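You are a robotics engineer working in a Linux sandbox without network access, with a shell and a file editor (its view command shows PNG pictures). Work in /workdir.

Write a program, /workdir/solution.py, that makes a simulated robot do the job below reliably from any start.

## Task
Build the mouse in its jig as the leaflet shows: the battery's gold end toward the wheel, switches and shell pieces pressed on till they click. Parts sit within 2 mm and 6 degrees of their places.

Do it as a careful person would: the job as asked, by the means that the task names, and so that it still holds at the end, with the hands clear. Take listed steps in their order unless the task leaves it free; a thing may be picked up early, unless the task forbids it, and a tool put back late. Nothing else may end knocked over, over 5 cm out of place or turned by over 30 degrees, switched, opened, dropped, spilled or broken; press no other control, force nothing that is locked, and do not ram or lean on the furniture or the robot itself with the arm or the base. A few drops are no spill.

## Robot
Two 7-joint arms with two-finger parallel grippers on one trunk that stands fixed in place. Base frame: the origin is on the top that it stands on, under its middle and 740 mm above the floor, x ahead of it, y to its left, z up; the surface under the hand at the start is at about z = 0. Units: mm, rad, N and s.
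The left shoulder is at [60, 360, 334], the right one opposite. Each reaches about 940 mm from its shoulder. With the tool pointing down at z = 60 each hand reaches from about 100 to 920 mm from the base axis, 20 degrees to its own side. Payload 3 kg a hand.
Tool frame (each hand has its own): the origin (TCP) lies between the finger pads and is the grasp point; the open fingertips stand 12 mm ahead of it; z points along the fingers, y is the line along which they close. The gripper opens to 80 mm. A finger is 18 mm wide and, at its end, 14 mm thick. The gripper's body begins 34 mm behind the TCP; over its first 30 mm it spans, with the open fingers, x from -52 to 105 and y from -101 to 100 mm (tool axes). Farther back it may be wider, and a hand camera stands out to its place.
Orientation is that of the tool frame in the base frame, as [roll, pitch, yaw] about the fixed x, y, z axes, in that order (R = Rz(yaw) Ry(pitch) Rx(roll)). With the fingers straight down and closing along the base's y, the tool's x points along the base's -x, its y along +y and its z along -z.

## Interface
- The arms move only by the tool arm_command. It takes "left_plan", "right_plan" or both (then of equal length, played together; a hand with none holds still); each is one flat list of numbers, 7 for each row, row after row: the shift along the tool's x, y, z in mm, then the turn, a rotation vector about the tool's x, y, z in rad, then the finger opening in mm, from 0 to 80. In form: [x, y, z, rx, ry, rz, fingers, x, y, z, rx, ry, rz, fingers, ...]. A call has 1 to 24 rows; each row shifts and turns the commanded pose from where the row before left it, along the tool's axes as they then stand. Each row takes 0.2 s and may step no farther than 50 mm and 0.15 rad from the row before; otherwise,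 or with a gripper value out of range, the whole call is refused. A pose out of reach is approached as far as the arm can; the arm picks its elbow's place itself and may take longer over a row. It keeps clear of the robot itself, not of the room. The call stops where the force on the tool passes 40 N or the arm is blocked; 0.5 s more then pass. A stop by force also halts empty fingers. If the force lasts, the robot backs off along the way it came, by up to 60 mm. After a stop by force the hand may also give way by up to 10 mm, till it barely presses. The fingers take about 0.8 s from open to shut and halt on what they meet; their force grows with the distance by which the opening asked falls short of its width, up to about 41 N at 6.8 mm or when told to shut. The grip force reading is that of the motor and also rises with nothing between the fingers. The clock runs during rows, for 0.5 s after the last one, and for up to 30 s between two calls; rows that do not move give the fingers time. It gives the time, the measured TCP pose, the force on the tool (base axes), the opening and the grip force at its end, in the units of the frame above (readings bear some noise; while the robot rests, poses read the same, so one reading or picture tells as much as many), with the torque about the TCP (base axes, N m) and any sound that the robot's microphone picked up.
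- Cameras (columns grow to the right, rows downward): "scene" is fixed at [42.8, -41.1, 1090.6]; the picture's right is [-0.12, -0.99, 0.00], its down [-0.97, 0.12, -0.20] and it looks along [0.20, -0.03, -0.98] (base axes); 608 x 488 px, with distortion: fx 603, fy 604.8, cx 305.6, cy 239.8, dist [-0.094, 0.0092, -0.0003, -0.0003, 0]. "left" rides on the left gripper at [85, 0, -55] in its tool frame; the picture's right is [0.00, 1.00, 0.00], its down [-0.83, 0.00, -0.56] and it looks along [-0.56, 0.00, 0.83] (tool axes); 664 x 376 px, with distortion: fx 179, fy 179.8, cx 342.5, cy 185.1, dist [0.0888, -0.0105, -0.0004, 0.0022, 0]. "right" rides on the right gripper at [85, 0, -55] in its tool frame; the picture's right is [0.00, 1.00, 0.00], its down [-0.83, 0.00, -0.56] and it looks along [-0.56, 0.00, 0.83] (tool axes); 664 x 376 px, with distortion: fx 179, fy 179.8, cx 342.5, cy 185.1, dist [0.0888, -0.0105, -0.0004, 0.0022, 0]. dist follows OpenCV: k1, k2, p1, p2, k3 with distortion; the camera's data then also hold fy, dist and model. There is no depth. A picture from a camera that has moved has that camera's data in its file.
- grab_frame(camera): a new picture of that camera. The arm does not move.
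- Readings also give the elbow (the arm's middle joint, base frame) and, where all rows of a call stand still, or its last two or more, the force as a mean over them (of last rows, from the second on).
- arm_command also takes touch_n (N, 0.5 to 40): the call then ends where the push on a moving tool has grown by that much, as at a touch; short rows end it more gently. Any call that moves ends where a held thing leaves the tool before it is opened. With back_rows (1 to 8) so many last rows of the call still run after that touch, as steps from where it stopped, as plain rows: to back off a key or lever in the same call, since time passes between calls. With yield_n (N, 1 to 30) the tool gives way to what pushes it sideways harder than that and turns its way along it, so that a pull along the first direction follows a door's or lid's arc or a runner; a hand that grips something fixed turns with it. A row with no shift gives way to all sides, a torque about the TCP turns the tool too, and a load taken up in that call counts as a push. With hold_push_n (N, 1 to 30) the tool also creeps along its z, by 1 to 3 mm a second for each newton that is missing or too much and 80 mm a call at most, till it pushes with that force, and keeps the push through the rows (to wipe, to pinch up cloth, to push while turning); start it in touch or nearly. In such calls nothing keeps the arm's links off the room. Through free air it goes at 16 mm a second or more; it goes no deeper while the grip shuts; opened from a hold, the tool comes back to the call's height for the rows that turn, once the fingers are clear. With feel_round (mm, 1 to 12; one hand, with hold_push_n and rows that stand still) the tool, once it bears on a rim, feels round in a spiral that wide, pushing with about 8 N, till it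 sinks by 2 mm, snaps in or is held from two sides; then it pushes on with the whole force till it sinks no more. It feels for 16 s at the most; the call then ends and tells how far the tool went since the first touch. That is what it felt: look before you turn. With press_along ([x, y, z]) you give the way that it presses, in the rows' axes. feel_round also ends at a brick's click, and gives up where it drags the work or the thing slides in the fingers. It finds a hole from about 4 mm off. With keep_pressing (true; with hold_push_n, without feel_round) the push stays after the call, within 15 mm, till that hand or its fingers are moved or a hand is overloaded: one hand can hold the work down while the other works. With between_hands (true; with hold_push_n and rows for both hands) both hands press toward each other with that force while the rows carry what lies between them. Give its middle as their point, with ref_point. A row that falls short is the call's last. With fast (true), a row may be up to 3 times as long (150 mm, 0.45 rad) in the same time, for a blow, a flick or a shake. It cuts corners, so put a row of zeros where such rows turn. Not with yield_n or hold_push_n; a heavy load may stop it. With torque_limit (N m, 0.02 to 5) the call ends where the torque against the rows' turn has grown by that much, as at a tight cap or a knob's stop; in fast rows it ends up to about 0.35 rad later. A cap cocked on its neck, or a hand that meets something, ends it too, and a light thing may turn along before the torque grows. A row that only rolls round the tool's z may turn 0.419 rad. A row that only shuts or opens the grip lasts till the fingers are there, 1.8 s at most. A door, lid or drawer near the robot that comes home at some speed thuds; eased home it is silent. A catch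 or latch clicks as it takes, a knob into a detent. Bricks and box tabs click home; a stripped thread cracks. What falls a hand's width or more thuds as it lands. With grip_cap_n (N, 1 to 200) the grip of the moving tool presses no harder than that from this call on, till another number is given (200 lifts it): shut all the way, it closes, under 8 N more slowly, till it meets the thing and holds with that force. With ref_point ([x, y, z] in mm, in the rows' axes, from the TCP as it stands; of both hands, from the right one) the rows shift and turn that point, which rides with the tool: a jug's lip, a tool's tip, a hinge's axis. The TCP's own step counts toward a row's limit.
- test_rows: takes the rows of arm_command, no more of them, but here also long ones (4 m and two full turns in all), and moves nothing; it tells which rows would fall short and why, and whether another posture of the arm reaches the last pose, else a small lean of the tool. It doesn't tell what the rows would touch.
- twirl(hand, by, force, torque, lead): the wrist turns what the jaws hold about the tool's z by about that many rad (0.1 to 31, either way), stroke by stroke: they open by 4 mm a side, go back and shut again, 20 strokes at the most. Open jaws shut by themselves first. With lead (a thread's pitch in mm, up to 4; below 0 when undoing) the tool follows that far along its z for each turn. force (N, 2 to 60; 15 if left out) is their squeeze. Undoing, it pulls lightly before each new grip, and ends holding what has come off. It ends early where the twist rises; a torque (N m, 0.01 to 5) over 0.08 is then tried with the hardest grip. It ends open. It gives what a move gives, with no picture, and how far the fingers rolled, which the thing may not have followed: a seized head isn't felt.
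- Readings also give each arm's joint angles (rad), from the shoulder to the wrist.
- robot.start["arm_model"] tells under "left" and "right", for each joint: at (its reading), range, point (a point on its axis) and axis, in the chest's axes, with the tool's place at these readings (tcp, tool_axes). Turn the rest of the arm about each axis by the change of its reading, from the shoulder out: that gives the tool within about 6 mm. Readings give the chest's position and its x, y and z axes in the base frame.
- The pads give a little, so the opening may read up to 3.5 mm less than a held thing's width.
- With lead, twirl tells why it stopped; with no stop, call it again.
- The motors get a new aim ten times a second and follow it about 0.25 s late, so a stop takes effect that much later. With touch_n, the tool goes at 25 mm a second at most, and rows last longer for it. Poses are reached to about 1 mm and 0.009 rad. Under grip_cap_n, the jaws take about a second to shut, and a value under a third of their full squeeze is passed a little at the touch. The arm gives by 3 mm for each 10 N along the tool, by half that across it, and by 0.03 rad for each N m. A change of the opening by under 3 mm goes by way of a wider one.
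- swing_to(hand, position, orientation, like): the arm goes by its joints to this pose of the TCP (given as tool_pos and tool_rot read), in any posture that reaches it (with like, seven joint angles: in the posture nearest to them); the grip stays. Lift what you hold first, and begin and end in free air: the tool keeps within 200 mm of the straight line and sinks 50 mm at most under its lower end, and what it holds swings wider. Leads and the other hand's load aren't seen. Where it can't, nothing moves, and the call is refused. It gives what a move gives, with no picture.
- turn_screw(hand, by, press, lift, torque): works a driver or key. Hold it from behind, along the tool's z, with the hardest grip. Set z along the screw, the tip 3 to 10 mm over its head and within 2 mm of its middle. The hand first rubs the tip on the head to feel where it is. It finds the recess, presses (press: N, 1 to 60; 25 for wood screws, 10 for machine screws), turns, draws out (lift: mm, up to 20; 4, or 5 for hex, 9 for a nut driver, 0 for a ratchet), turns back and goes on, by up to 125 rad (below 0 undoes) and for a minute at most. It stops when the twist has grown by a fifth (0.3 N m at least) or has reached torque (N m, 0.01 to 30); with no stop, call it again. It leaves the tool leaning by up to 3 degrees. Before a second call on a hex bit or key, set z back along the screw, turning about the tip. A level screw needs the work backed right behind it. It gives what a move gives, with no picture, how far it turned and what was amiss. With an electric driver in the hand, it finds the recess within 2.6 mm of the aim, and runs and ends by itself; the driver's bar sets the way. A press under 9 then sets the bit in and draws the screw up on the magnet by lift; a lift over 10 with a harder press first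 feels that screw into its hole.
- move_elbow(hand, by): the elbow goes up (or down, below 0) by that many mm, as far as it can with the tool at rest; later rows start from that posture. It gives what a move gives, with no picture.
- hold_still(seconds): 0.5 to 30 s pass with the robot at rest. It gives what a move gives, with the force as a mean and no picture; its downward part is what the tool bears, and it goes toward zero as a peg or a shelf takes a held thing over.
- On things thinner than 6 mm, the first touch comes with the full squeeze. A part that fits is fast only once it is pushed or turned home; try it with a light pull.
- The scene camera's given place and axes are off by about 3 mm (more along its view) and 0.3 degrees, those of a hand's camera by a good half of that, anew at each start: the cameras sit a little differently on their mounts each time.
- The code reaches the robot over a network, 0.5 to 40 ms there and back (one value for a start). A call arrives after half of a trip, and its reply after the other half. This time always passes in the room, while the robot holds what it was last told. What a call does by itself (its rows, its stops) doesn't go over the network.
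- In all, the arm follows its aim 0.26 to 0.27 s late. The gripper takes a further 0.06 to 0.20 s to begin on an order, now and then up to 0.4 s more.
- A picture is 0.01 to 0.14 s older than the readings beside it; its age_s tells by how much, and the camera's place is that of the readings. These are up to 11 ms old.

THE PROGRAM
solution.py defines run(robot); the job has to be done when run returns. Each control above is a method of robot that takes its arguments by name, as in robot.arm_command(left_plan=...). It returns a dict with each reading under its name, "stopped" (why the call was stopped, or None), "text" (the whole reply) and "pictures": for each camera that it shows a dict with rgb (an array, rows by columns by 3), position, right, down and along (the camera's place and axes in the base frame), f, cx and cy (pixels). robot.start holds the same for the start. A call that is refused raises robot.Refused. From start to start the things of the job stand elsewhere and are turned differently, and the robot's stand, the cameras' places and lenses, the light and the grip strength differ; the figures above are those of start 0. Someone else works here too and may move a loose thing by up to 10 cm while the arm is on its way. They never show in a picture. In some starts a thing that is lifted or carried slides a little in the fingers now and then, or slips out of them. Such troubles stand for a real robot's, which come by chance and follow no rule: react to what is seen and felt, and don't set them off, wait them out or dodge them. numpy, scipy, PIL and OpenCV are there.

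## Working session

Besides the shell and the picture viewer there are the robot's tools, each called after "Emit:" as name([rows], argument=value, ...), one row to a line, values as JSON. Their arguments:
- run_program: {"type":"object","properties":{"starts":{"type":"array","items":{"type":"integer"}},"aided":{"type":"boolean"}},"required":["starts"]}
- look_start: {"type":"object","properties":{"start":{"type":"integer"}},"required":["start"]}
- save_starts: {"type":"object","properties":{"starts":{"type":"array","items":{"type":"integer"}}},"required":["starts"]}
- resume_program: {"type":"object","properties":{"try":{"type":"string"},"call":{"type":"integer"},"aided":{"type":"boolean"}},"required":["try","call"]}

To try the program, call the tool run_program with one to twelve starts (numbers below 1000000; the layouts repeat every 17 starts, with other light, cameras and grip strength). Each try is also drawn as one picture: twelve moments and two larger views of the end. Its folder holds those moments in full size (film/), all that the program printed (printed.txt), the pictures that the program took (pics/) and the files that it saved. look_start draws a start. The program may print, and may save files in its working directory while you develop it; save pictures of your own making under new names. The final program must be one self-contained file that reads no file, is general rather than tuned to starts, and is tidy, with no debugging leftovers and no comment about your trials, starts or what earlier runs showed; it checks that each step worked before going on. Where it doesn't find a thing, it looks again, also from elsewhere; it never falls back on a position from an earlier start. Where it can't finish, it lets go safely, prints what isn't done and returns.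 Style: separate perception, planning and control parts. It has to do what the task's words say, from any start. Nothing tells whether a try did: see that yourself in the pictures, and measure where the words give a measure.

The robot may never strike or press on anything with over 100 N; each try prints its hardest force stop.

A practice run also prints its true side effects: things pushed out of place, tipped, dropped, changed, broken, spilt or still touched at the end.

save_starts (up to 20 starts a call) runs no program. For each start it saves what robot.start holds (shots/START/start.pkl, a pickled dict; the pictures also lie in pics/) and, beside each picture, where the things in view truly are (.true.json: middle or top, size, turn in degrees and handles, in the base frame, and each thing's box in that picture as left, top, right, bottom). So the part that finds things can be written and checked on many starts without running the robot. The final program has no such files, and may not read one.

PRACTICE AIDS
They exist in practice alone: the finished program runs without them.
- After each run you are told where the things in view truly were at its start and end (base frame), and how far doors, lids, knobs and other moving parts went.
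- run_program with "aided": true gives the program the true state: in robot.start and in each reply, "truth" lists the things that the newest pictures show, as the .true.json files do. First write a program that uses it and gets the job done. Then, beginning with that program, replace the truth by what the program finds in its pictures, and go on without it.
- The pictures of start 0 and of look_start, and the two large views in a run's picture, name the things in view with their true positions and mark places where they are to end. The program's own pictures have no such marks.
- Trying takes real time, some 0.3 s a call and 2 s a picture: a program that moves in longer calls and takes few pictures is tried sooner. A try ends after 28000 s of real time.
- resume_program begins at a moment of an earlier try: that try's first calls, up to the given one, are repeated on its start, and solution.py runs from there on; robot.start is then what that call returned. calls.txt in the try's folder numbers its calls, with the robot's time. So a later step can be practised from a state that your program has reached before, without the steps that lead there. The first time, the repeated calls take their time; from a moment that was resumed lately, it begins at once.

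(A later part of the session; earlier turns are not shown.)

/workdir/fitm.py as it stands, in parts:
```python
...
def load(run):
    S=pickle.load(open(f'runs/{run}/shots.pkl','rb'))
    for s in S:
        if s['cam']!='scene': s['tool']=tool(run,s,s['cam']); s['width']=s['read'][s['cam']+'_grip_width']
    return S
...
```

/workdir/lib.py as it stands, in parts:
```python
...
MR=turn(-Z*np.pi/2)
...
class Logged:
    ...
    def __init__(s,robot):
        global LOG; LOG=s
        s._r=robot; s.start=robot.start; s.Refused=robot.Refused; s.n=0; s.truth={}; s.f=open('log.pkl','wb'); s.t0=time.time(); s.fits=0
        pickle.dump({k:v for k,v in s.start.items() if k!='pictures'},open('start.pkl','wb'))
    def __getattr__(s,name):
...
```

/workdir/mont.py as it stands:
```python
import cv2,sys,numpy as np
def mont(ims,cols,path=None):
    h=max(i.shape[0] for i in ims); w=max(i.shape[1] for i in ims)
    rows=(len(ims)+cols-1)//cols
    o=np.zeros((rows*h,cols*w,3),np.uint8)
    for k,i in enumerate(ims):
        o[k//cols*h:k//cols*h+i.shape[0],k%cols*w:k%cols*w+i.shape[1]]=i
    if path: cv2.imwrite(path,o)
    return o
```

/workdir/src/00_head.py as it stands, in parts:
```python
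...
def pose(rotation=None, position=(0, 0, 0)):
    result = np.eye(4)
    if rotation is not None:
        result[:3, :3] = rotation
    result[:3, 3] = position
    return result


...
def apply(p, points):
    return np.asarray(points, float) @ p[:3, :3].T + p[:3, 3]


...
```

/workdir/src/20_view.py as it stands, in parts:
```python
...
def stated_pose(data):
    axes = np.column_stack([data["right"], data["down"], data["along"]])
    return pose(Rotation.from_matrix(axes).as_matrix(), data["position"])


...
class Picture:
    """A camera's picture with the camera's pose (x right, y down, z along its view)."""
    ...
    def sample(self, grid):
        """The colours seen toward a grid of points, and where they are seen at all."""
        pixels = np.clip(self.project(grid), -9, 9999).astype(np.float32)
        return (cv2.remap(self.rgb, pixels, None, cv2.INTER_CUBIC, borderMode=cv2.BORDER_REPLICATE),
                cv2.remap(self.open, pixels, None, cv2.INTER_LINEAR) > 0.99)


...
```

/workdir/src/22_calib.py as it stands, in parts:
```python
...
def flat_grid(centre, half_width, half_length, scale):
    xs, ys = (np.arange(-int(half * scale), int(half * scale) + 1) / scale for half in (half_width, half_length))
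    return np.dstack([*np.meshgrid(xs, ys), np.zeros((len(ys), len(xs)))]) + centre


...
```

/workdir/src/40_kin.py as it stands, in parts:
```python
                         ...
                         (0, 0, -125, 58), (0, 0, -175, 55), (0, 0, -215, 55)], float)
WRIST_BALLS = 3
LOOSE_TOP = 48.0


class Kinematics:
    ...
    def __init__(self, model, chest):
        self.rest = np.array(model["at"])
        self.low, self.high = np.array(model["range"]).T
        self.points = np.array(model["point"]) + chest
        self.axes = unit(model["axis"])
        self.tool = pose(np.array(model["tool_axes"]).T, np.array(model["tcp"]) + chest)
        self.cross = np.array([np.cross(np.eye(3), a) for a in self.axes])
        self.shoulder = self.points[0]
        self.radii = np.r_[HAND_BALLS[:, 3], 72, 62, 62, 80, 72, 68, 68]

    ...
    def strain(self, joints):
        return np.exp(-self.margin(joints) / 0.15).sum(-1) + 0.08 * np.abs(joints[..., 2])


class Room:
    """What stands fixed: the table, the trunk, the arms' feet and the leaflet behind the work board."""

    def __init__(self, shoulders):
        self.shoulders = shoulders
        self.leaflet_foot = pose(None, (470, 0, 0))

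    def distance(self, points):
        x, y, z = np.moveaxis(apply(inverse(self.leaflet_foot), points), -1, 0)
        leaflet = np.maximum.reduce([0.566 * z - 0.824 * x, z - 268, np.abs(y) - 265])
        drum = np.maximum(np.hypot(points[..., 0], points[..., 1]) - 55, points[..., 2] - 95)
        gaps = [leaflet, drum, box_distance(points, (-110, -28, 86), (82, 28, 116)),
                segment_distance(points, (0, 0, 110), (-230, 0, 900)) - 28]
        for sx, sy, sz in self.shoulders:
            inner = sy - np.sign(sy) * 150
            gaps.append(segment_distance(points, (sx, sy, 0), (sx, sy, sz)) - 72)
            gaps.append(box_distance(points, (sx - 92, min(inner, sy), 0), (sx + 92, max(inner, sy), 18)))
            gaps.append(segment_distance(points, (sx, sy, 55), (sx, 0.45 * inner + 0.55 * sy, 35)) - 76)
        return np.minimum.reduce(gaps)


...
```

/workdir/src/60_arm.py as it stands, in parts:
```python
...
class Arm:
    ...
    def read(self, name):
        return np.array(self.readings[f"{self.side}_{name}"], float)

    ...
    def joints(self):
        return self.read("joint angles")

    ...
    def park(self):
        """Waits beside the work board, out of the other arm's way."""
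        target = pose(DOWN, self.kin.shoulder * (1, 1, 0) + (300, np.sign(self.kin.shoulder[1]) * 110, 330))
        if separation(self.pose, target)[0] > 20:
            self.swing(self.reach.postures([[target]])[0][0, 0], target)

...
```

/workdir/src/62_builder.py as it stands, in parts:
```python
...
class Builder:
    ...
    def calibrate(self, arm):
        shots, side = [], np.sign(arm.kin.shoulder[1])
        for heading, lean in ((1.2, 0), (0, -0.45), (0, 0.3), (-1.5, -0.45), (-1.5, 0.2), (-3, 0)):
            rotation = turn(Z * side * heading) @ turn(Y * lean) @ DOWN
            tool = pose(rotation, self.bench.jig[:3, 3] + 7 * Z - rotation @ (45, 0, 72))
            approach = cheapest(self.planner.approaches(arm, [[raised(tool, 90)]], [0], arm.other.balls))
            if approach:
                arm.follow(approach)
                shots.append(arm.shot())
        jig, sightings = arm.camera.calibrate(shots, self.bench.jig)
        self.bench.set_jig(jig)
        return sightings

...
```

View /workdir/v/a.png

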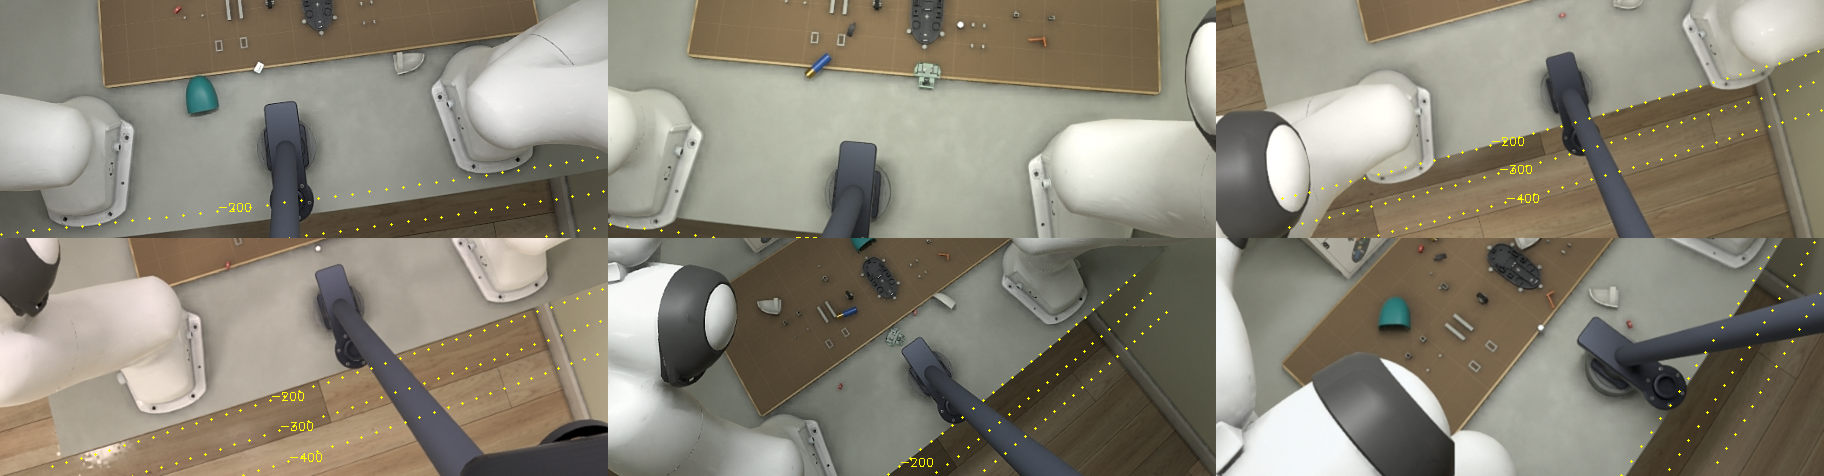

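View /workdir/runs/010_start10/film.png

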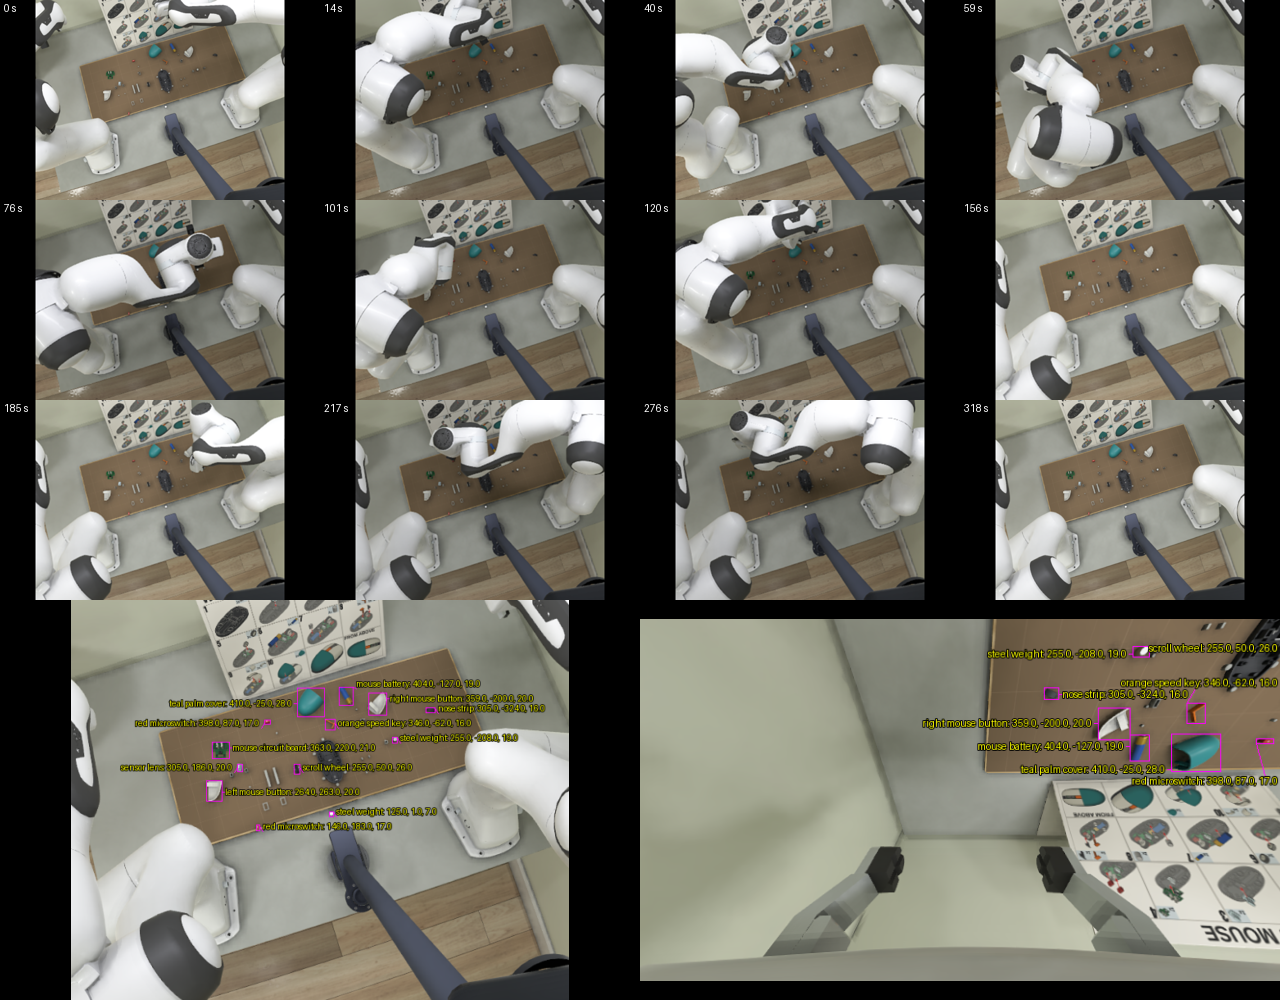

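```bash
cd /workdir && cat > t9.py <<'E'
from lib import *
o=[]
for s in range(17):
    st=pickle.load(open(f'shots/{s}/start.pkl','rb')); t=[]
    for c,z,x in(('right',0,480),('left',0,480),('scene',0,50),('scene',-740,-300)):
        d=st['pictures'][c]; p=Picture(d,stated_pose(d)); g=apply(pose(MR,(x,-700,z)),flat_grid(0,250,250,.2))[::-1]
        rgb,seen=p.sample(g); im=(rgb*seen[...,None])[...,::-1].clip(0,255).astype(np.uint8).copy()
        for u in(10,30,50,70,90): im[::6,u]=(0,255,255)
        cv2.putText(im,str(s),(2,12),0,.4,(0,0,255)); t.append(im)
    o.append(np.hstack(t))
cv2.imwrite('v/a.png',cv2.resize(mont(o,3),None,fx=1.4,fy=1.4))
E
python t9.py
```

```text
(no output)
```

View /workdir/v/a.png

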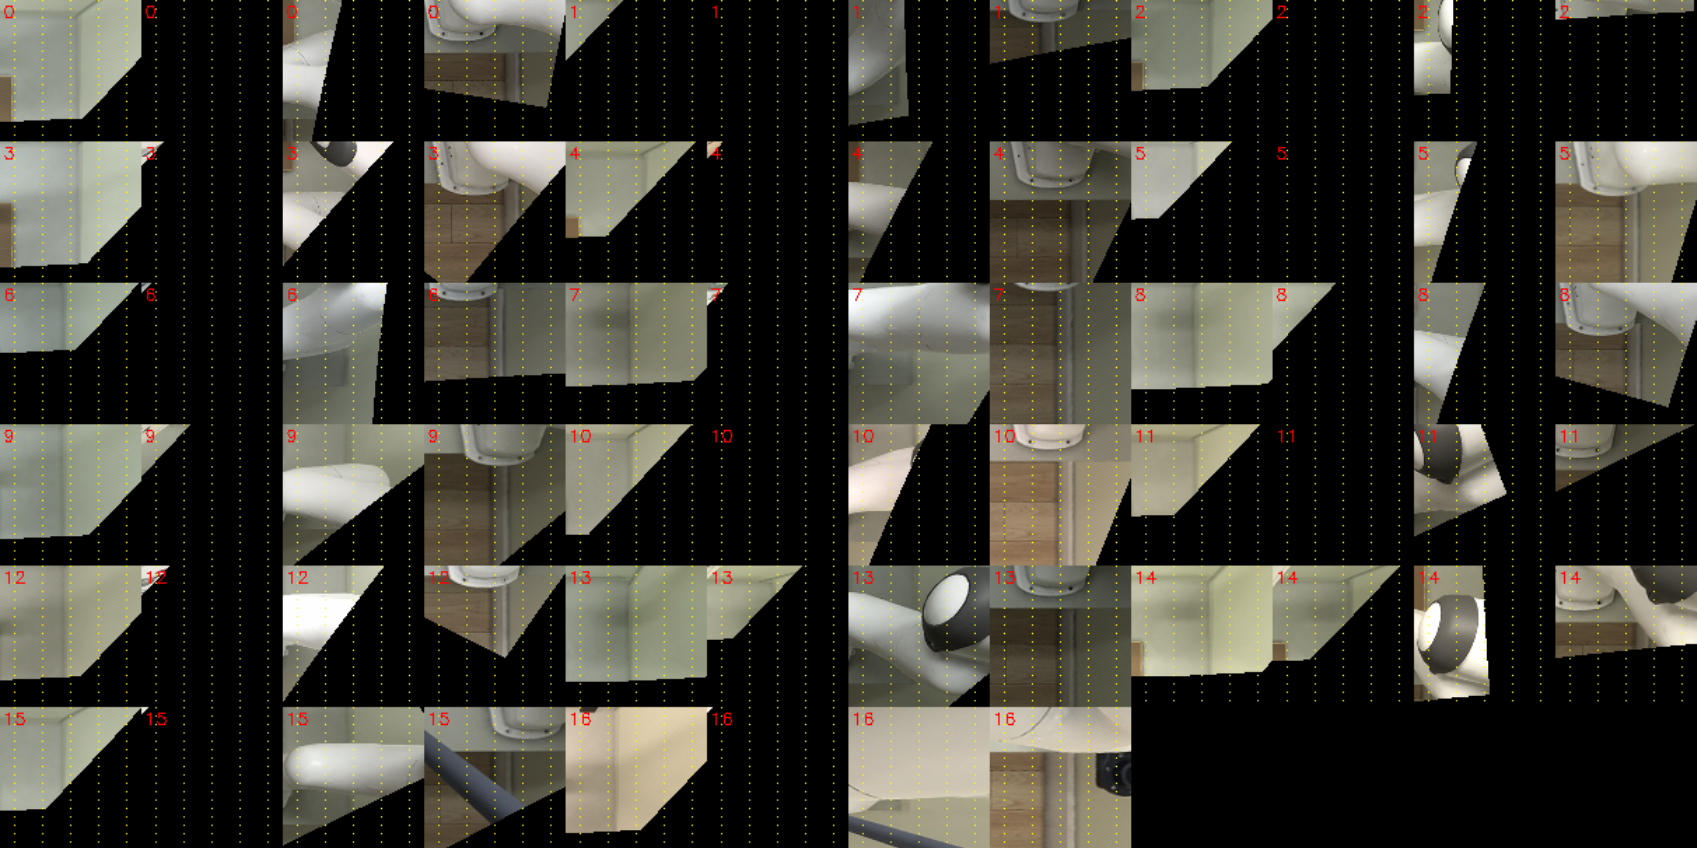

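```bash
cd /workdir && python - <<'E'
s=open('/workdir/src/40_kin.py').read()
s=s.replace("gaps = [leaflet, drum,","gaps = [leaflet, 190 - x, y + 635, drum,").replace("(470, 0, 0)","(470, 15, 0)").replace("the table, the trunk,","the walls, the trunk,")
s=s.replace('''        self.low, self.high = np.array(model["range"]).T
''','''        self.low, self.high = np.clip(np.array(model["range"]) + (0.04, -0.04), *EASY_RANGE.T[..., None]).T
''').replace("WRIST_BALLS = 3\n","WRIST_BALLS = 3\nEASY_RANGE = np.array([(-2.2, 2.2), (-1.1, 1.6), (-1.25, 1.25), (0.6, 3), (-2.5, 2.5), (-0.35, 3), (-4, 4)])\n")
s=s.replace("+ 0.08 * np.abs(joints[..., 2])","+ 0.3 * np.abs(joints[..., 2]) + 0.08 * joints[..., 4] ** 2")
open('/workdir/src/40_kin.py','w').write(s)
s=open('/workdir/src/60_arm.py').read()
s=s.replace("(300, np.sign(self.kin.shoulder[1]) * 110, 330)","(340, np.sign(self.kin.shoulder[1]) * 80, 330)")
open('/workdir/src/60_arm.py','w').write(s)
E
cp dev_a.py solution.py; sed -i 's/((1.2, 0), (0, -0.45)/((0.7, 0), (0, -0.45)/' src/62_builder.py
```

```text
(no output)
```

Emit:
run_program(starts=[10], aided=true)

```text
start 10: the program crashed; ended at 74 s after 46 calls; force stops 0; side effects: ms lens is still touched; picture: runs/011_start10/film.png
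truly, at the start (base frame, mm): sensor lens middle [305.0, 186.0, 20.0], turned -19.0 degrees; mouse circuit board middle [363.0, 220.0, 21.0], turned -105.0 degrees; steel weight middle [255.0, -208.0, 19.0], turned -88.0 degrees; steel weight middle [125.0, 1.0, 7.0], turned -61.0 degrees; scroll wheel middle [255.0, 50.0, 26.0], turned -90.0 degrees; mouse battery middle [404.0, -127.0, 19.0], turned 101.0 degrees; red microswitch middle [146.0, 183.0, 17.0], turned -112.0 degrees; red microswitch middle [398.0, 87.0, 17.0], turned -4.0 degrees; nose strip middle [305.0, -324.0, 16.0], turned -23.0 degrees; orange speed key middle [346.0, -62.0, 16.0], turned -131.0 degrees; left mouse button middle [264.0, 263.0, 20.0], turned -131.0 degrees; right mouse button middle [359.0, -200.0, 20.0], turned 59.0 degrees; teal palm cover middle [410.0, -25.0, 28.0], turned -146.0 degrees; mouse leaflet middle [577.0, -55.0, 133.0], turned -89.0 degrees; brown work board middle [300.0, -35.0, 15.0], turned -90.0 degrees; grey mouse base middle [250.0, -35.0, 19.0], turned -90.0 degrees
truly, at the end (base frame, mm): sensor lens middle [261.0, -37.0, 33.0], turned 90.0 degrees; mouse circuit board middle [363.0, 220.0, 21.0], turned -105.0 degrees; steel weight middle [255.0, -208.0, 19.0], turned -88.0 degrees; steel weight middle [125.0, 1.0, 7.0], turned -61.0 degrees; scroll wheel middle [255.0, 50.0, 26.0], turned -90.0 degrees; mouse battery middle [404.0, -127.0, 19.0], turned 101.0 degrees; red microswitch middle [146.0, 183.0, 17.0], turned -112.0 degrees; red microswitch middle [398.0, 87.0, 17.0], turned -4.0 degrees; orange speed key middle [346.0, -62.0, 16.0], turned -131.0 degrees; left mouse button middle [264.0, 263.0, 20.0], turned -131.0 degrees; right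 mouse button middle [359.0, -200.0, 20.0], turned 59.0 degrees; teal palm cover middle [410.0, -25.0, 28.0], turned -146.0 degrees; grey mouse base middle [250.0, -35.0, 19.0], turned -90.0 degrees; brown work board middle [300.0, -35.0, 15.0], turned -90.0 degrees; mouse leaflet middle [577.0, -55.0, 133.0], turned -89.0 degrees
33 [249.79 -34.88  11.99] [  0.    0.  -90.2]
29 [249.85 -34.91  11.98] [ -0.    0.  -90.2]
29 lens
  found [-0.12  0.58 -0.3 ] 0.52
  at pick [ 0.18 -0.03  0.14] [ 0.2 -0.  -0.1] open 8.8 8.8 [-0.7  0.3  0.6]
  width 3.7 expected 4.800000000000001 [-0.9 -1.  -0.6] 28.2
  held 1 [-2.43  0.13  1.46] [0.4 3.  0.7] 34 0.46 3.7
Traceback (most recent call last):
  File "solution.py", line 11, in run
    arm=b.pick(f,step); goal=b.seat(arm,step)
                             ~~~~~~^^^^^^^^^^
  File "/workdir/src/62_builder.py", line 123, in seat
    seen = self.watch(arm, apply(self.bench.jig @ step.goal, step.foot) + Z * (step.lead + 8))
  File "/workdir/src/62_builder.py", line 115, in watch
    return self.look([arm.other], target, merit, 110)
           ~~~~~~~~~^^^^^^^^^^^^^^^^^^^^^^^^^^^^^^^^^
  File "/workdir/src/62_builder.py", line 39, in look
    raise Setback("no camera can be brought there")
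lib.Setback: no camera can be brought there
```

```bash
cd /workdir && ls && wc -l src/*.py && cat src/00_head.py src/10_mesh.py
```

```text
__pycache__
cam.py
db.pkl
dev.py
dev_a.py
drv.py
fitm.py
lib.py
mdl.py
mont.py
pics
runs
shots
solution.py
src
start0
t1.py
t2.py
t3.py
t4.py
t5.py
t6.py
t7.py
t8.py
t9.py
v
vw.py
   89 src/00_head.py
   83 src/10_mesh.py
  196 src/15_parts.py
   25 src/17_hand.py
  235 src/20_view.py
   71 src/22_calib.py
  208 src/24_fit.py
  176 src/40_kin.py
  132 src/42_grasp.py
  184 src/44_plan.py
  126 src/60_arm.py
  128 src/62_builder.py
 1653 total
"""Builds the wireless mouse in its jig with a two-armed robot."""

import functools
import itertools
from dataclasses import dataclass, field

import cv2
import numpy as np
from scipy import ndimage
from scipy.optimize import least_squares
from scipy.spatial import ConvexHull, cKDTree
from scipy.spatial.transform import Rotation


# =============================================================================
# GEOMETRY (millimetres and radians; a pose is a 4 x 4 matrix)
# =============================================================================

X, Y, Z = np.eye(3)
DOWN = np.diag([-1.0, 1.0, -1.0])


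def unit(v):
    v = np.asarray(v, float)
    return v / np.maximum(np.linalg.norm(v, axis=-1, keepdims=True), 1e-12)


def turn(vector):
    return Rotation.from_rotvec(vector).as_matrix()


def turn_vector(matrix):
    return Rotation.from_matrix(matrix).as_rotvec()


def pose(rotation=None, position=(0, 0, 0)):
    result = np.eye(4)
    if rotation is not None:
        result[:3, :3] = rotation
    result[:3, 3] = position
    return result


def inverse(p):
    return pose(p[:3, :3].T, -p[:3, :3].T @ p[:3, 3])


def apply(p, points):
    return np.asarray(points, float) @ p[:3, :3].T + p[:3, 3]


def apply_each(poses, points):
    return points @ poses[:, :3, :3].transpose(0, 2, 1) + poses[:, None, :3, 3]


def shifted(p, shift):
    return pose(p[:3, :3], p[:3, 3] + shift)


def turned_about(p, vector, point):
    rotation = turn(vector)
    return pose(rotation, point - rotation @ point) @ p


def difference(a, b):
    """The shift and the turn that lead from pose b to pose a, in the common axes."""
    return a[:3, 3] - b[:3, 3], turn_vector(a[:3, :3] @ b[:3, :3].T)


def separation(a, b):
    return tuple(float(np.linalg.norm(d)) for d in difference(a, b))


def tool_axes(along, closing):
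    along = unit(along)
    closing = unit(closing - along * np.dot(closing, along))
    return np.column_stack([np.cross(closing, along), closing, along])


def box_distance(points, low, high):
    """Signed distance to a box whose edges follow the axes."""
    d = np.maximum(np.asarray(low) - points, points - np.asarray(high))
    return np.linalg.norm(np.maximum(d, 0), axis=-1) + np.minimum(d.max(axis=-1), 0)


def segment_distance(points, a, b):
    a, b = np.asarray(a, float), np.asarray(b, float)
    share = np.clip((points - a) @ (b - a) / np.dot(b - a, b - a), 0, 1)
    return np.linalg.norm(points - a - share[..., None] * (b - a), axis=-1)
def loft(rings, colour, hollow=False):
    """A solid through a series of closed outlines: (vertices, triangles, colour)."""
    rings = np.array(rings, float)
    count, size = rings.shape[:2]
    index = np.arange(count * size).reshape(count, size)
    lower, upper = (index, np.roll(index, -1, 0)) if hollow else (index[:-1], index[1:])
    quads = [np.stack([lower, np.roll(lower, -1, 1), np.roll(upper, -1, 1), upper], -1).reshape(-1, 4)]
    if not hollow:
        i = np.arange(size // 2 - 1)
        cap = np.stack([i, i + 1, size - 2 - i, size - 1 - i], -1)
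        quads += [cap[:, ::-1], cap + index[-1, 0]]
    quads, vertices = np.concatenate(quads), rings.reshape(-1, 3)
    triangles = np.r_[quads[:, :3], quads[:, [0, 2, 3]]]
    if np.linalg.det(vertices[triangles]).sum() < 0:
        triangles = triangles[:, ::-1]
    return vertices, triangles, colour


def rectangle(x, y, width, length):
    return np.array([(-1, -1), (1, -1), (1, 1), (-1, 1)]) * (width / 2, length / 2) + (x, y)


def circle(x, y, radius, sides=20):
    angles = np.arange(sides) * 2 * np.pi / sides
    return np.c_[x + radius * np.cos(angles), y + radius * np.sin(angles)]


def prism(outline, low, high, colour, axis=2):
    return loft([np.insert(np.array(outline, float), axis, level, 1) for level in (low, high)], colour)


def tube(outer, inner, low, high, colour):
    walls = (outer, low), (outer, high), (inner, high), (inner, low)
    return loft([np.insert(outline, 2, level, 1) for outline, level in walls], colour, hollow=True)


def socket(x, y, width, length, wall, low, high, colour):
    return tube(rectangle(x, y, width + 2 * wall, length + 2 * wall), rectangle(x, y, width, length), low, high, colour)


class Shape:
    """A rigid thing made of solids, with what is needed to draw it and to keep clear of it."""

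    def __init__(self, solids):
        starts = np.cumsum([0] + [len(vertices) for vertices, _, _ in solids])
        self.vertices = np.concatenate([vertices for vertices, _, _ in solids])
        self.triangles = np.concatenate([solid[1] + start for solid, start in zip(solids, starts)])
        self.colours = np.concatenate([np.full(len(triangles), colour) for _, triangles, colour in solids])
        a, b, c = self.vertices[self.triangles.T]
        self.normals = unit(np.cross(b - a, c - a))
        self.levels = (self.normals * a).sum(1)
        self.centre = (self.vertices.min(0) + self.vertices.max(0)) / 2
        self.radius = np.linalg.norm(self.vertices - self.centre, axis=1).max()

    def edges(self):
        """The ends of each edge, the two triangles that meet there, and whether it is sharp."""
        ends = np.sort(self.triangles[:, [[0, 1], [1, 2], [2, 0]]].reshape(-1, 2), 1)
        order = np.lexsort(ends.T)
        faces = (order // 3).reshape(-1, 2)
        bend = (self.normals[faces[:, 0]] * self.normals[faces[:, 1]]).sum(1)
        bent = bend < 1 - 1e-7
        return ends[order[::2]][bent], faces[bent], bend[bent] < 0.8

    def skin(self):
        """Points all over the surface, about a millimetre apart."""
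        points = []
        for corners in self.vertices[self.triangles]:
            steps = int(np.linalg.norm(corners - np.roll(corners, 1, 0), axis=1).max()) + 1
            i, j = np.tril_indices(steps + 1)
            points.append(np.c_[steps - i, i - j, j] @ corners / steps)
        points = np.concatenate([self.vertices] + points)
        return points[np.unique(np.round(points), axis=0, return_index=True)[1]]

    def rests(self):
        """The directions that point up when the thing lies still on a table."""
        corners = self.vertices[self.triangles]
        volumes = np.linalg.det(corners)
        faces = ConvexHull(self.vertices - volumes @ corners.sum(1) / (4 * volumes.sum())).equations
        ups = -faces[np.argsort(-faces[:, 3].round(3), kind="stable"), :3]
        return [up for i, up in enumerate(ups) if (ups[:i] @ up < 0.93).all()]
```

```bash
cd /workdir && cat src/15_parts.py src/17_hand.py
```

```text
# =============================================================================
# MODELS: the parts, the work board and the hand
# (mouse frame: origin on the board under the base's middle, y toward the nose, z up)
# =============================================================================

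DARK, GREY, STEEL, GREEN, RED, ORANGE, TEAL, BLUE, GOLD, CREAM, CLEAR = range(11)
RIM = 8.0
FLOOR = 2.6
DECK = 9.2
PLATE = 1.8
SOCKET_TOP = 14.1


def block(x, y, width, length, low, high, colour):
    return prism(rectangle(x, y, width, length), low, high, colour)


def squircle(angles, power):
    c, s = np.cos(angles), np.sin(angles)
    radius = (np.abs(c) ** power + np.abs(s) ** power) ** (-1 / power)
    return radius * c, radius * s


def shell(start, size, powers, slope, squareness, cut=None):
    """Rings round a piece of the mouse's dome, from y = start to its tip; with `cut`, only beyond that x."""
    skins = []
    for width, length, height in (size, size - np.sign(size) * (1.7, 2.1, 2.1)):
        way = np.linspace(0, 1, 12)[:, None] ** 1.2 * np.arccos(((cut or 1.5) * 1.01 / width) ** (powers[1] / 2))
        share, half = np.sin(way) ** (2 / powers[0]), width * np.cos(way) ** (2 / powers[1])
        rise = height * (1 - share ** powers[2]) ** (1 / powers[3]) * (1 + slope * share)
        power = squareness[0] + (squareness[1] - squareness[0]) * share
        arc = np.arctan2((1 - (cut / half) ** power) ** (1 / power), cut / half) if cut else np.pi
        x, z = squircle(np.linspace(0, 1, 9 if cut else 17) * arc, power)
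        skins.append(np.dstack([half * x, np.broadcast_to(start + length * share, x.shape), RIM + rise * z]))
    return np.concatenate([skins[0], skins[1][:, ::-1]], 1)


def shell_post(x, y, length, top, colour):
    inner, outer = x - np.sign(x) * 1.9, x + np.sign(x) * 1.9
    return prism([(inner, 2.7), (outer, 2.7), (outer, top - 4.5), (inner, top)], y - length / 2, y + length / 2, colour, 1)


def wheel_forks(x, y, low, colour):
    solids = []
    for side in (-5.6, 5.6):
        solids.append(block(x + side, y, 3.1, 10, max(low, 0), low + 13, colour))
        for end in (-1, 1):
            prong = np.array([(1.7, 13), (5, 13), (5, 17.3), (2.9, 17.3)]) * (end, 1) + (y, low)
            solids.append(prism(prong, x + side - 1.55, x + side + 1.55, colour, 0))
    return solids


PIN_RADIUS = 3.9
PINS = np.array([(0, 60.8, 5.75), (0, -60.8, 5.75), (31.6, 31.05, 5.75), (-31.6, 31.05, 5.75),
                 (28.05, -36.3, 5.75), (-28.05, -36.3, 5.75)])


def base_shape():
    angles = np.arange(56) * 2 * np.pi / 56
    x, y = squircle(angles, np.where(angles < np.pi, 3.24, 1.87))
    outer, inner = (np.c_[(28 - wall) * x, (np.where(y > 0, 57.6, 54.6) - wall) * y - 1.6] for wall in (0, 2))
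    solids = [prism(inner, 0, FLOOR, DARK), tube(outer, inner, 0, RIM, DARK),
              socket(0, 10.8, 19.5, 13.4, 0.9, FLOOR, 4.5, DARK), socket(0, -24.6, 15.9, 51.9, 1, FLOOR, 8.3, DARK),
              socket(0, 51.2, 5.6, 3.2, 1.1, FLOOR, SOCKET_TOP, DARK),
              block(0, -9.5, 6.8, 1.5, FLOOR, 2.7, STEEL), block(0, -9.5, 1.5, 6.8, FLOOR, 2.7, STEEL),
              block(0, -41.6, 4.8, 1.6, FLOOR, 2.7, STEEL),
              block(0, 1.5, 8.1, 0.8, FLOOR, 11.2, STEEL), block(0, -50.9, 6.1, 0.8, FLOOR, 10.1, STEEL)]
    for side in (-1, 1):
        solids += [socket(side * 19.5, 14.5, 4.8, 10.8, 1.2, FLOOR, SOCKET_TOP, DARK),
                   socket(side * 19, -6.3, 4.8, 6.8, 1.2, FLOOR, SOCKET_TOP, DARK),
                   tube(circle(side * 16.7, -24.5, 7.2), circle(side * 16.7, -24.5, 6), FLOOR, 6, DARK),
                   prism(circle(side * 18, 27.6, 2.9, 12), FLOOR, DECK, DARK),
                   prism(circle(side * 18, 27.6, 1.4, 12), DECK, 12.9, DARK),
                   prism(circle(side * 11, 41.9, 2.3, 12), FLOOR, DECK, DARK),
                   block(side * 12, 12, 1.4, 9.8, FLOOR, DECK, DARK)]
    return Shape(solids + [prism(circle(x, y, 3.75), 0, 5.9, GREY) for x, y, _ in PINS])


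def board_shape():
    wing = np.array([(22, 23.1), (22, 34.7), (17.1, 46)])
    solids = [prism(np.r_[wing, wing[::-1] * (-1, 1)], 0, PLATE, GREEN),
              tube(rectangle(0, 14.3, 26, 17.6), rectangle(0, 11.4, 13.1, 6.1), 0, PLATE, GREEN),
              socket(0, 20.5, 6.6, 2.6, 1.4, PLATE, 7, DARK)]
    for side in (-1, 1):
        solids += [socket(side * 12.1, 37, 7.2, 13.7, 1.2, PLATE, 2.9, DARK),
                   block(side * 10.5, 11.6, 4.8, 7.1, PLATE, 2.1, DARK),
                   prism(circle(side * 18, 27.6, 1.8, 12), -0.05, PLATE + 0.05, DARK)]
    return Shape(solids + wheel_forks(0, 34.1, PLATE, STEEL))


def button_shape(side):
    rings = shell(4.95, np.array([27.85, 51.4, 31.1]), (3.04, 3.11, 2.65, 2.61), -0.1, (3.0, 1.65), cut=5.2)
    return Shape([loft(rings * (side, 1, 1), CREAM), shell_post(side * 19.5, 14.5, 10, 31, CREAM)])


def cover_shape():
    rings = shell(4.8, np.array([27.8, -60.6, 31.5]), (2.7, 2.13, 2.17, 2.6), 0.135, (3.17, 2.76))
    return Shape([loft(rings, TEAL)] + [shell_post(x, -6.3, 6, 32, TEAL) for x in (-19, 19)])


def nose_shape():
    share = np.linspace(0, 1, 7)
    bow = 56 + 0.4 * share - 2.7 * share ** 4
    outer, inner = np.c_[bow - 5.8 * share ** 2, RIM + 19.1 * share], np.c_[bow - 2 - 3.9 * share ** 2, RIM + 17.2 * share]
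    return Shape([prism(np.r_[outer, inner[::-1]], -4.7, 4.7, DARK, 0), block(0, 51.2, 4.8, 2.8, 2.7, 19, DARK)])


def spins(axis, count):
    return [pose(turn(axis * 2 * np.pi * i / count)) for i in range(count)]


@dataclass(eq=False)
class Kind:
    """A kind of part. A hold is a point between the pads, the span between them, and a cost."""
    name: str
    shape: Shape
    holds: list
    symmetries: list = field(default_factory=lambda: [np.eye(4)])
    round_about: np.ndarray = None
    mirrors: float = 0.1
    rests: list = field(default_factory=list)


def button_kind(name, side):
    holds = [((19.5, 14.5, 9), 10 * Y, 0), ((16, 22, 22.5), (21.9, 0, -28.9), 0.5), ((16, 30.5, 13), (-21, 51, 0), 0),
             ((17, 30.5, 13), (-13, 53, 0), 0.2)]
    mirror = np.array([side, 1, 1])
    return Kind(name, button_shape(side), [(point * mirror, span * mirror, cost) for point, span, cost in holds],
                rests=[unit((-0.94, -0.14, -0.305) * mirror)])


BASE = base_shape()
LENS = Kind("lens", Shape([block(0, 0, 18, 12, 0, 3.8, CLEAR), block(0, 0, 12, 4.8, 3.8, 15, CLEAR)]),
            [((0, 0, 12.5), 5 * Y, 0), ((0, 0, 12.5), 12 * X, 0.6), ((0, 0, 2), 12 * Y, 0.5), ((0, 0, 2), 18 * X, 0.5)],
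            spins(Z, 2))
CIRCUIT = Kind("circuit board", board_shape(),
               [((0, 34.1, 12), 14 * X, 0), ((0, 29, 1), 44 * X, 0.5), ((0, 13, 1), 26 * X, 0.6), ((0, 26, 1), 40 * Y, 0.5)])
SWITCH = Kind("switch", Shape([block(0, 0, 5.9, 12.7, 0, 8.7, RED), block(0, 0, 2.7, 2, 8.7, 9.5, CREAM)]),
              [((0, 0, 6.6), 13 * Y, 0), ((0, 0, 6.6), 6 * X, 0), ((0, 0, 2), 13 * Y, 0.2), ((0, 4, 4.4), 6 * X, 0.3)],
              spins(Z, 2))
WHEEL = Kind("wheel", Shape([prism(circle(0, 0, 11.6, 28), -3.5, 3.5, DARK, 0), prism(circle(0, 0, 8.7), -3.6, 3.6, GREY, 0),
                             prism(circle(0, 0, 1.4, 12), -7, 7, GREY, 0)]),
             [((0, 0, 7.5), 7 * X, 0), ((0, 0, 0), 23 * Y, 0.5)], [a @ b for a in spins(X, 12) for b in spins(Z, 2)], X)
BATTERY = Kind("battery", Shape([prism(circle(0, 0, 7), -24.2, 9.7, BLUE, 1), prism(circle(0, 0, 7), 9.7, 24.3, GOLD, 1),
                                 prism(circle(0, 0, 2.3, 12), 24.3, 25, STEEL, 1)]),
               [((0, 0, 0), 14 * X, 0), ((0, -13, 0), 14 * X, 0.4), ((0, 13, 0), 14 * X, 0.4)], spins(Y, 24), Y)
WEIGHT = Kind("weight", Shape([prism(circle(0, 0, 5.45), -6.9, 6.9, STEEL)]),
              [((0, 0, 5.4), 11 * X, 0), ((0, 0, 0), 11 * X, 0)], [a @ b for a in spins(Z, 12) for b in spins(X, 2)], Z, 0.7)
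KEY = Kind("speed key", Shape([block(0, 0, 5.8, 2.1, 0, 25, ORANGE),
                               prism([(3, 24.3), (3, 26.4), (-13, 27.9), (-13, 25.8)], -4.5, 4.5, ORANGE, 0)]),
           [((0, 0, 5), 2 * Y, 0), ((0, 0, 12), 2 * Y, 0), ((0, 0, 5), 6 * X, 0.3), ((0, -5, 26.1), 9 * X, 0),
            ((0, -5, 26.1), (0, 16, -1.5), 0.4)])
NOSE = Kind("nose strip", nose_shape(), [((0, 54.6, 10), 9 * X, 0.1), ((0, 53.5, 17), 9 * X, 0), ((0, 50.5, 23), 9 * X, 0.1)])
LEFT_BUTTON, RIGHT_BUTTON = button_kind("left button", -1), button_kind("right button", 1)
COVER = Kind("palm cover", cover_shape(), [((0, -4, 13), 56 * X, 0)])
KINDS = LENS, CIRCUIT, SWITCH, WHEEL, BATTERY, WEIGHT, KEY, NOSE, LEFT_BUTTON, RIGHT_BUTTON, COVER


@dataclass(eq=False)
class Step:
    """A part's place in the mouse. Its foot enters the seat `lead` above it; from `drop` above, it may be let go."""
    kind: Kind
    place: tuple
    foot: tuple
    lead: float
    drop: float = 0.0
    clicks: bool = False

    @property
    def goal(self):
        return pose(None, self.place)


STEPS = [Step(LENS, (0, 11, FLOOR), (0, 0, 0), 2),
         Step(CIRCUIT, (0, 0, DECK), (0, 22, 0), 8.5),
         Step(SWITCH, (-12.1, 37, DECK + PLATE), (0, 0, 0), 1.5, clicks=True),
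         Step(SWITCH, (12.1, 37, DECK + PLATE), (0, 0, 0), 1.5, clicks=True),
         Step(WHEEL, (0, 34.1, DECK + 16.2), (0, 0, -6), 14),
         Step(BATTERY, (0, -24.7, FLOOR + 7), (0, 0, 0), 8.6, 3),
         Step(WEIGHT, (-16.7, -24.5, FLOOR + 6.9), (0, 0, -6.9), 3.4, 2.6),
         Step(WEIGHT, (16.7, -24.5, FLOOR + 6.9), (0, 0, -6.9), 3.4, 2.6),
         Step(KEY, (0, 20.5, DECK + PLATE), (0, 0, 0), 5.2, clicks=True),
         Step(NOSE, (0, 0, 0), (0, 51.2, 2.7), 11.4, clicks=True),
         Step(LEFT_BUTTON, (0, 0, 0), (-19.5, 14.5, 2.7), 11.4, 4, clicks=True),
         Step(RIGHT_BUTTON, (0, 0, 0), (19.5, 14.5, 2.7), 11.4, 4, clicks=True),
         Step(COVER, (0, 0, 0), (0, -6.3, 2.7), 11.4, clicks=True)]

BOARD_LOW, BOARD_HIGH = np.array([-400, -110, -12]), np.array([400, 210, 0])
LEAFLET_FOOT = pose(turn(Z * np.pi / 2), (0, 226, -12))
WHEEL_STAND = pose(None, (-85, 5, 14.1))
HOLDERS = Shape([block(x, y, width, length, 0, height, GREY) for xs, ys, width, length, height in (
    ((-110, 110), (75,), 7, 13, 11.1), ((-117.2, 117.2), (80.3,), 4, 4, 5.4), ((-106.4, 106.4), (112.1,), 4, 4, 5.4),
    ((-244, -206), (40,), 7, 9, 11.1), ((-241.1, -208.9), (-1.9,), 4, 4, 5.4), ((-161, -139), (5,), 6, 44, 8.1),
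    ((-185, -140), (-60,), 12.1, 19, 2.7), ((78.6, 97.3), (-53, -17), 3.2, 5.8, 7), ((150,), (5,), 8, 6, 11.1),
    ((150,), (10.7,), 4, 4, 5.4), ((210,), (5,), 9, 5, 6.7)) for x in xs for y in ys]
    + wheel_forks(-85, 5, -0.3, GREY))
TIP = 12.0
CAMERA_MOUNT = pose(tool_axes((-0.5608, 0, 0.828), -X), (85, 0, -55))
FINGER_BOXES = np.array([((-9, 0, -6), (9, 14, TIP)), ((-10, 8, -14), (10, 20, -6)), ((-10.5, 11, -37), (10.5, 26, -14))])
BODY_BOXES = np.array([((-22, -103, -70), (22, 103, -35)), ((-32, -103, -104), (32, 103, -70)),
                       ((-52, -22, -78), (-20, 22, -37)), ((-50, -50, -230), (50, 50, -100)),
                       ((20, -14, -90), (100, 14, -66)), ((73, -17, -75), (100, 17, -47)), ((85, -17, -88), (114, 17, -56))], float)
CAMERA_BOXES = 3


def hand_boxes(opening):
    fingers = FINGER_BOXES + Y * opening / 2
    return np.sort(np.concatenate([fingers, fingers * (1, -1, 1), BODY_BOXES]), 1)


def hand_shape(opening):
    return Shape([block(*(low + high)[:2] / 2, *(high - low)[:2], low[2], high[2], GREY)
                  for low, high in hand_boxes(opening)[:-CAMERA_BOXES]])


def box_marks(boxes, counts):
    return np.concatenate([list(itertools.product(*map(np.linspace, low, high, counts))) for low, high in boxes])


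FINGER_MARKS = box_marks(hand_boxes(0.01)[:2 * len(FINGER_BOXES)], (3, 3, 2))
BODY_MARKS = box_marks(BODY_BOXES, (2, 7, 2))
```

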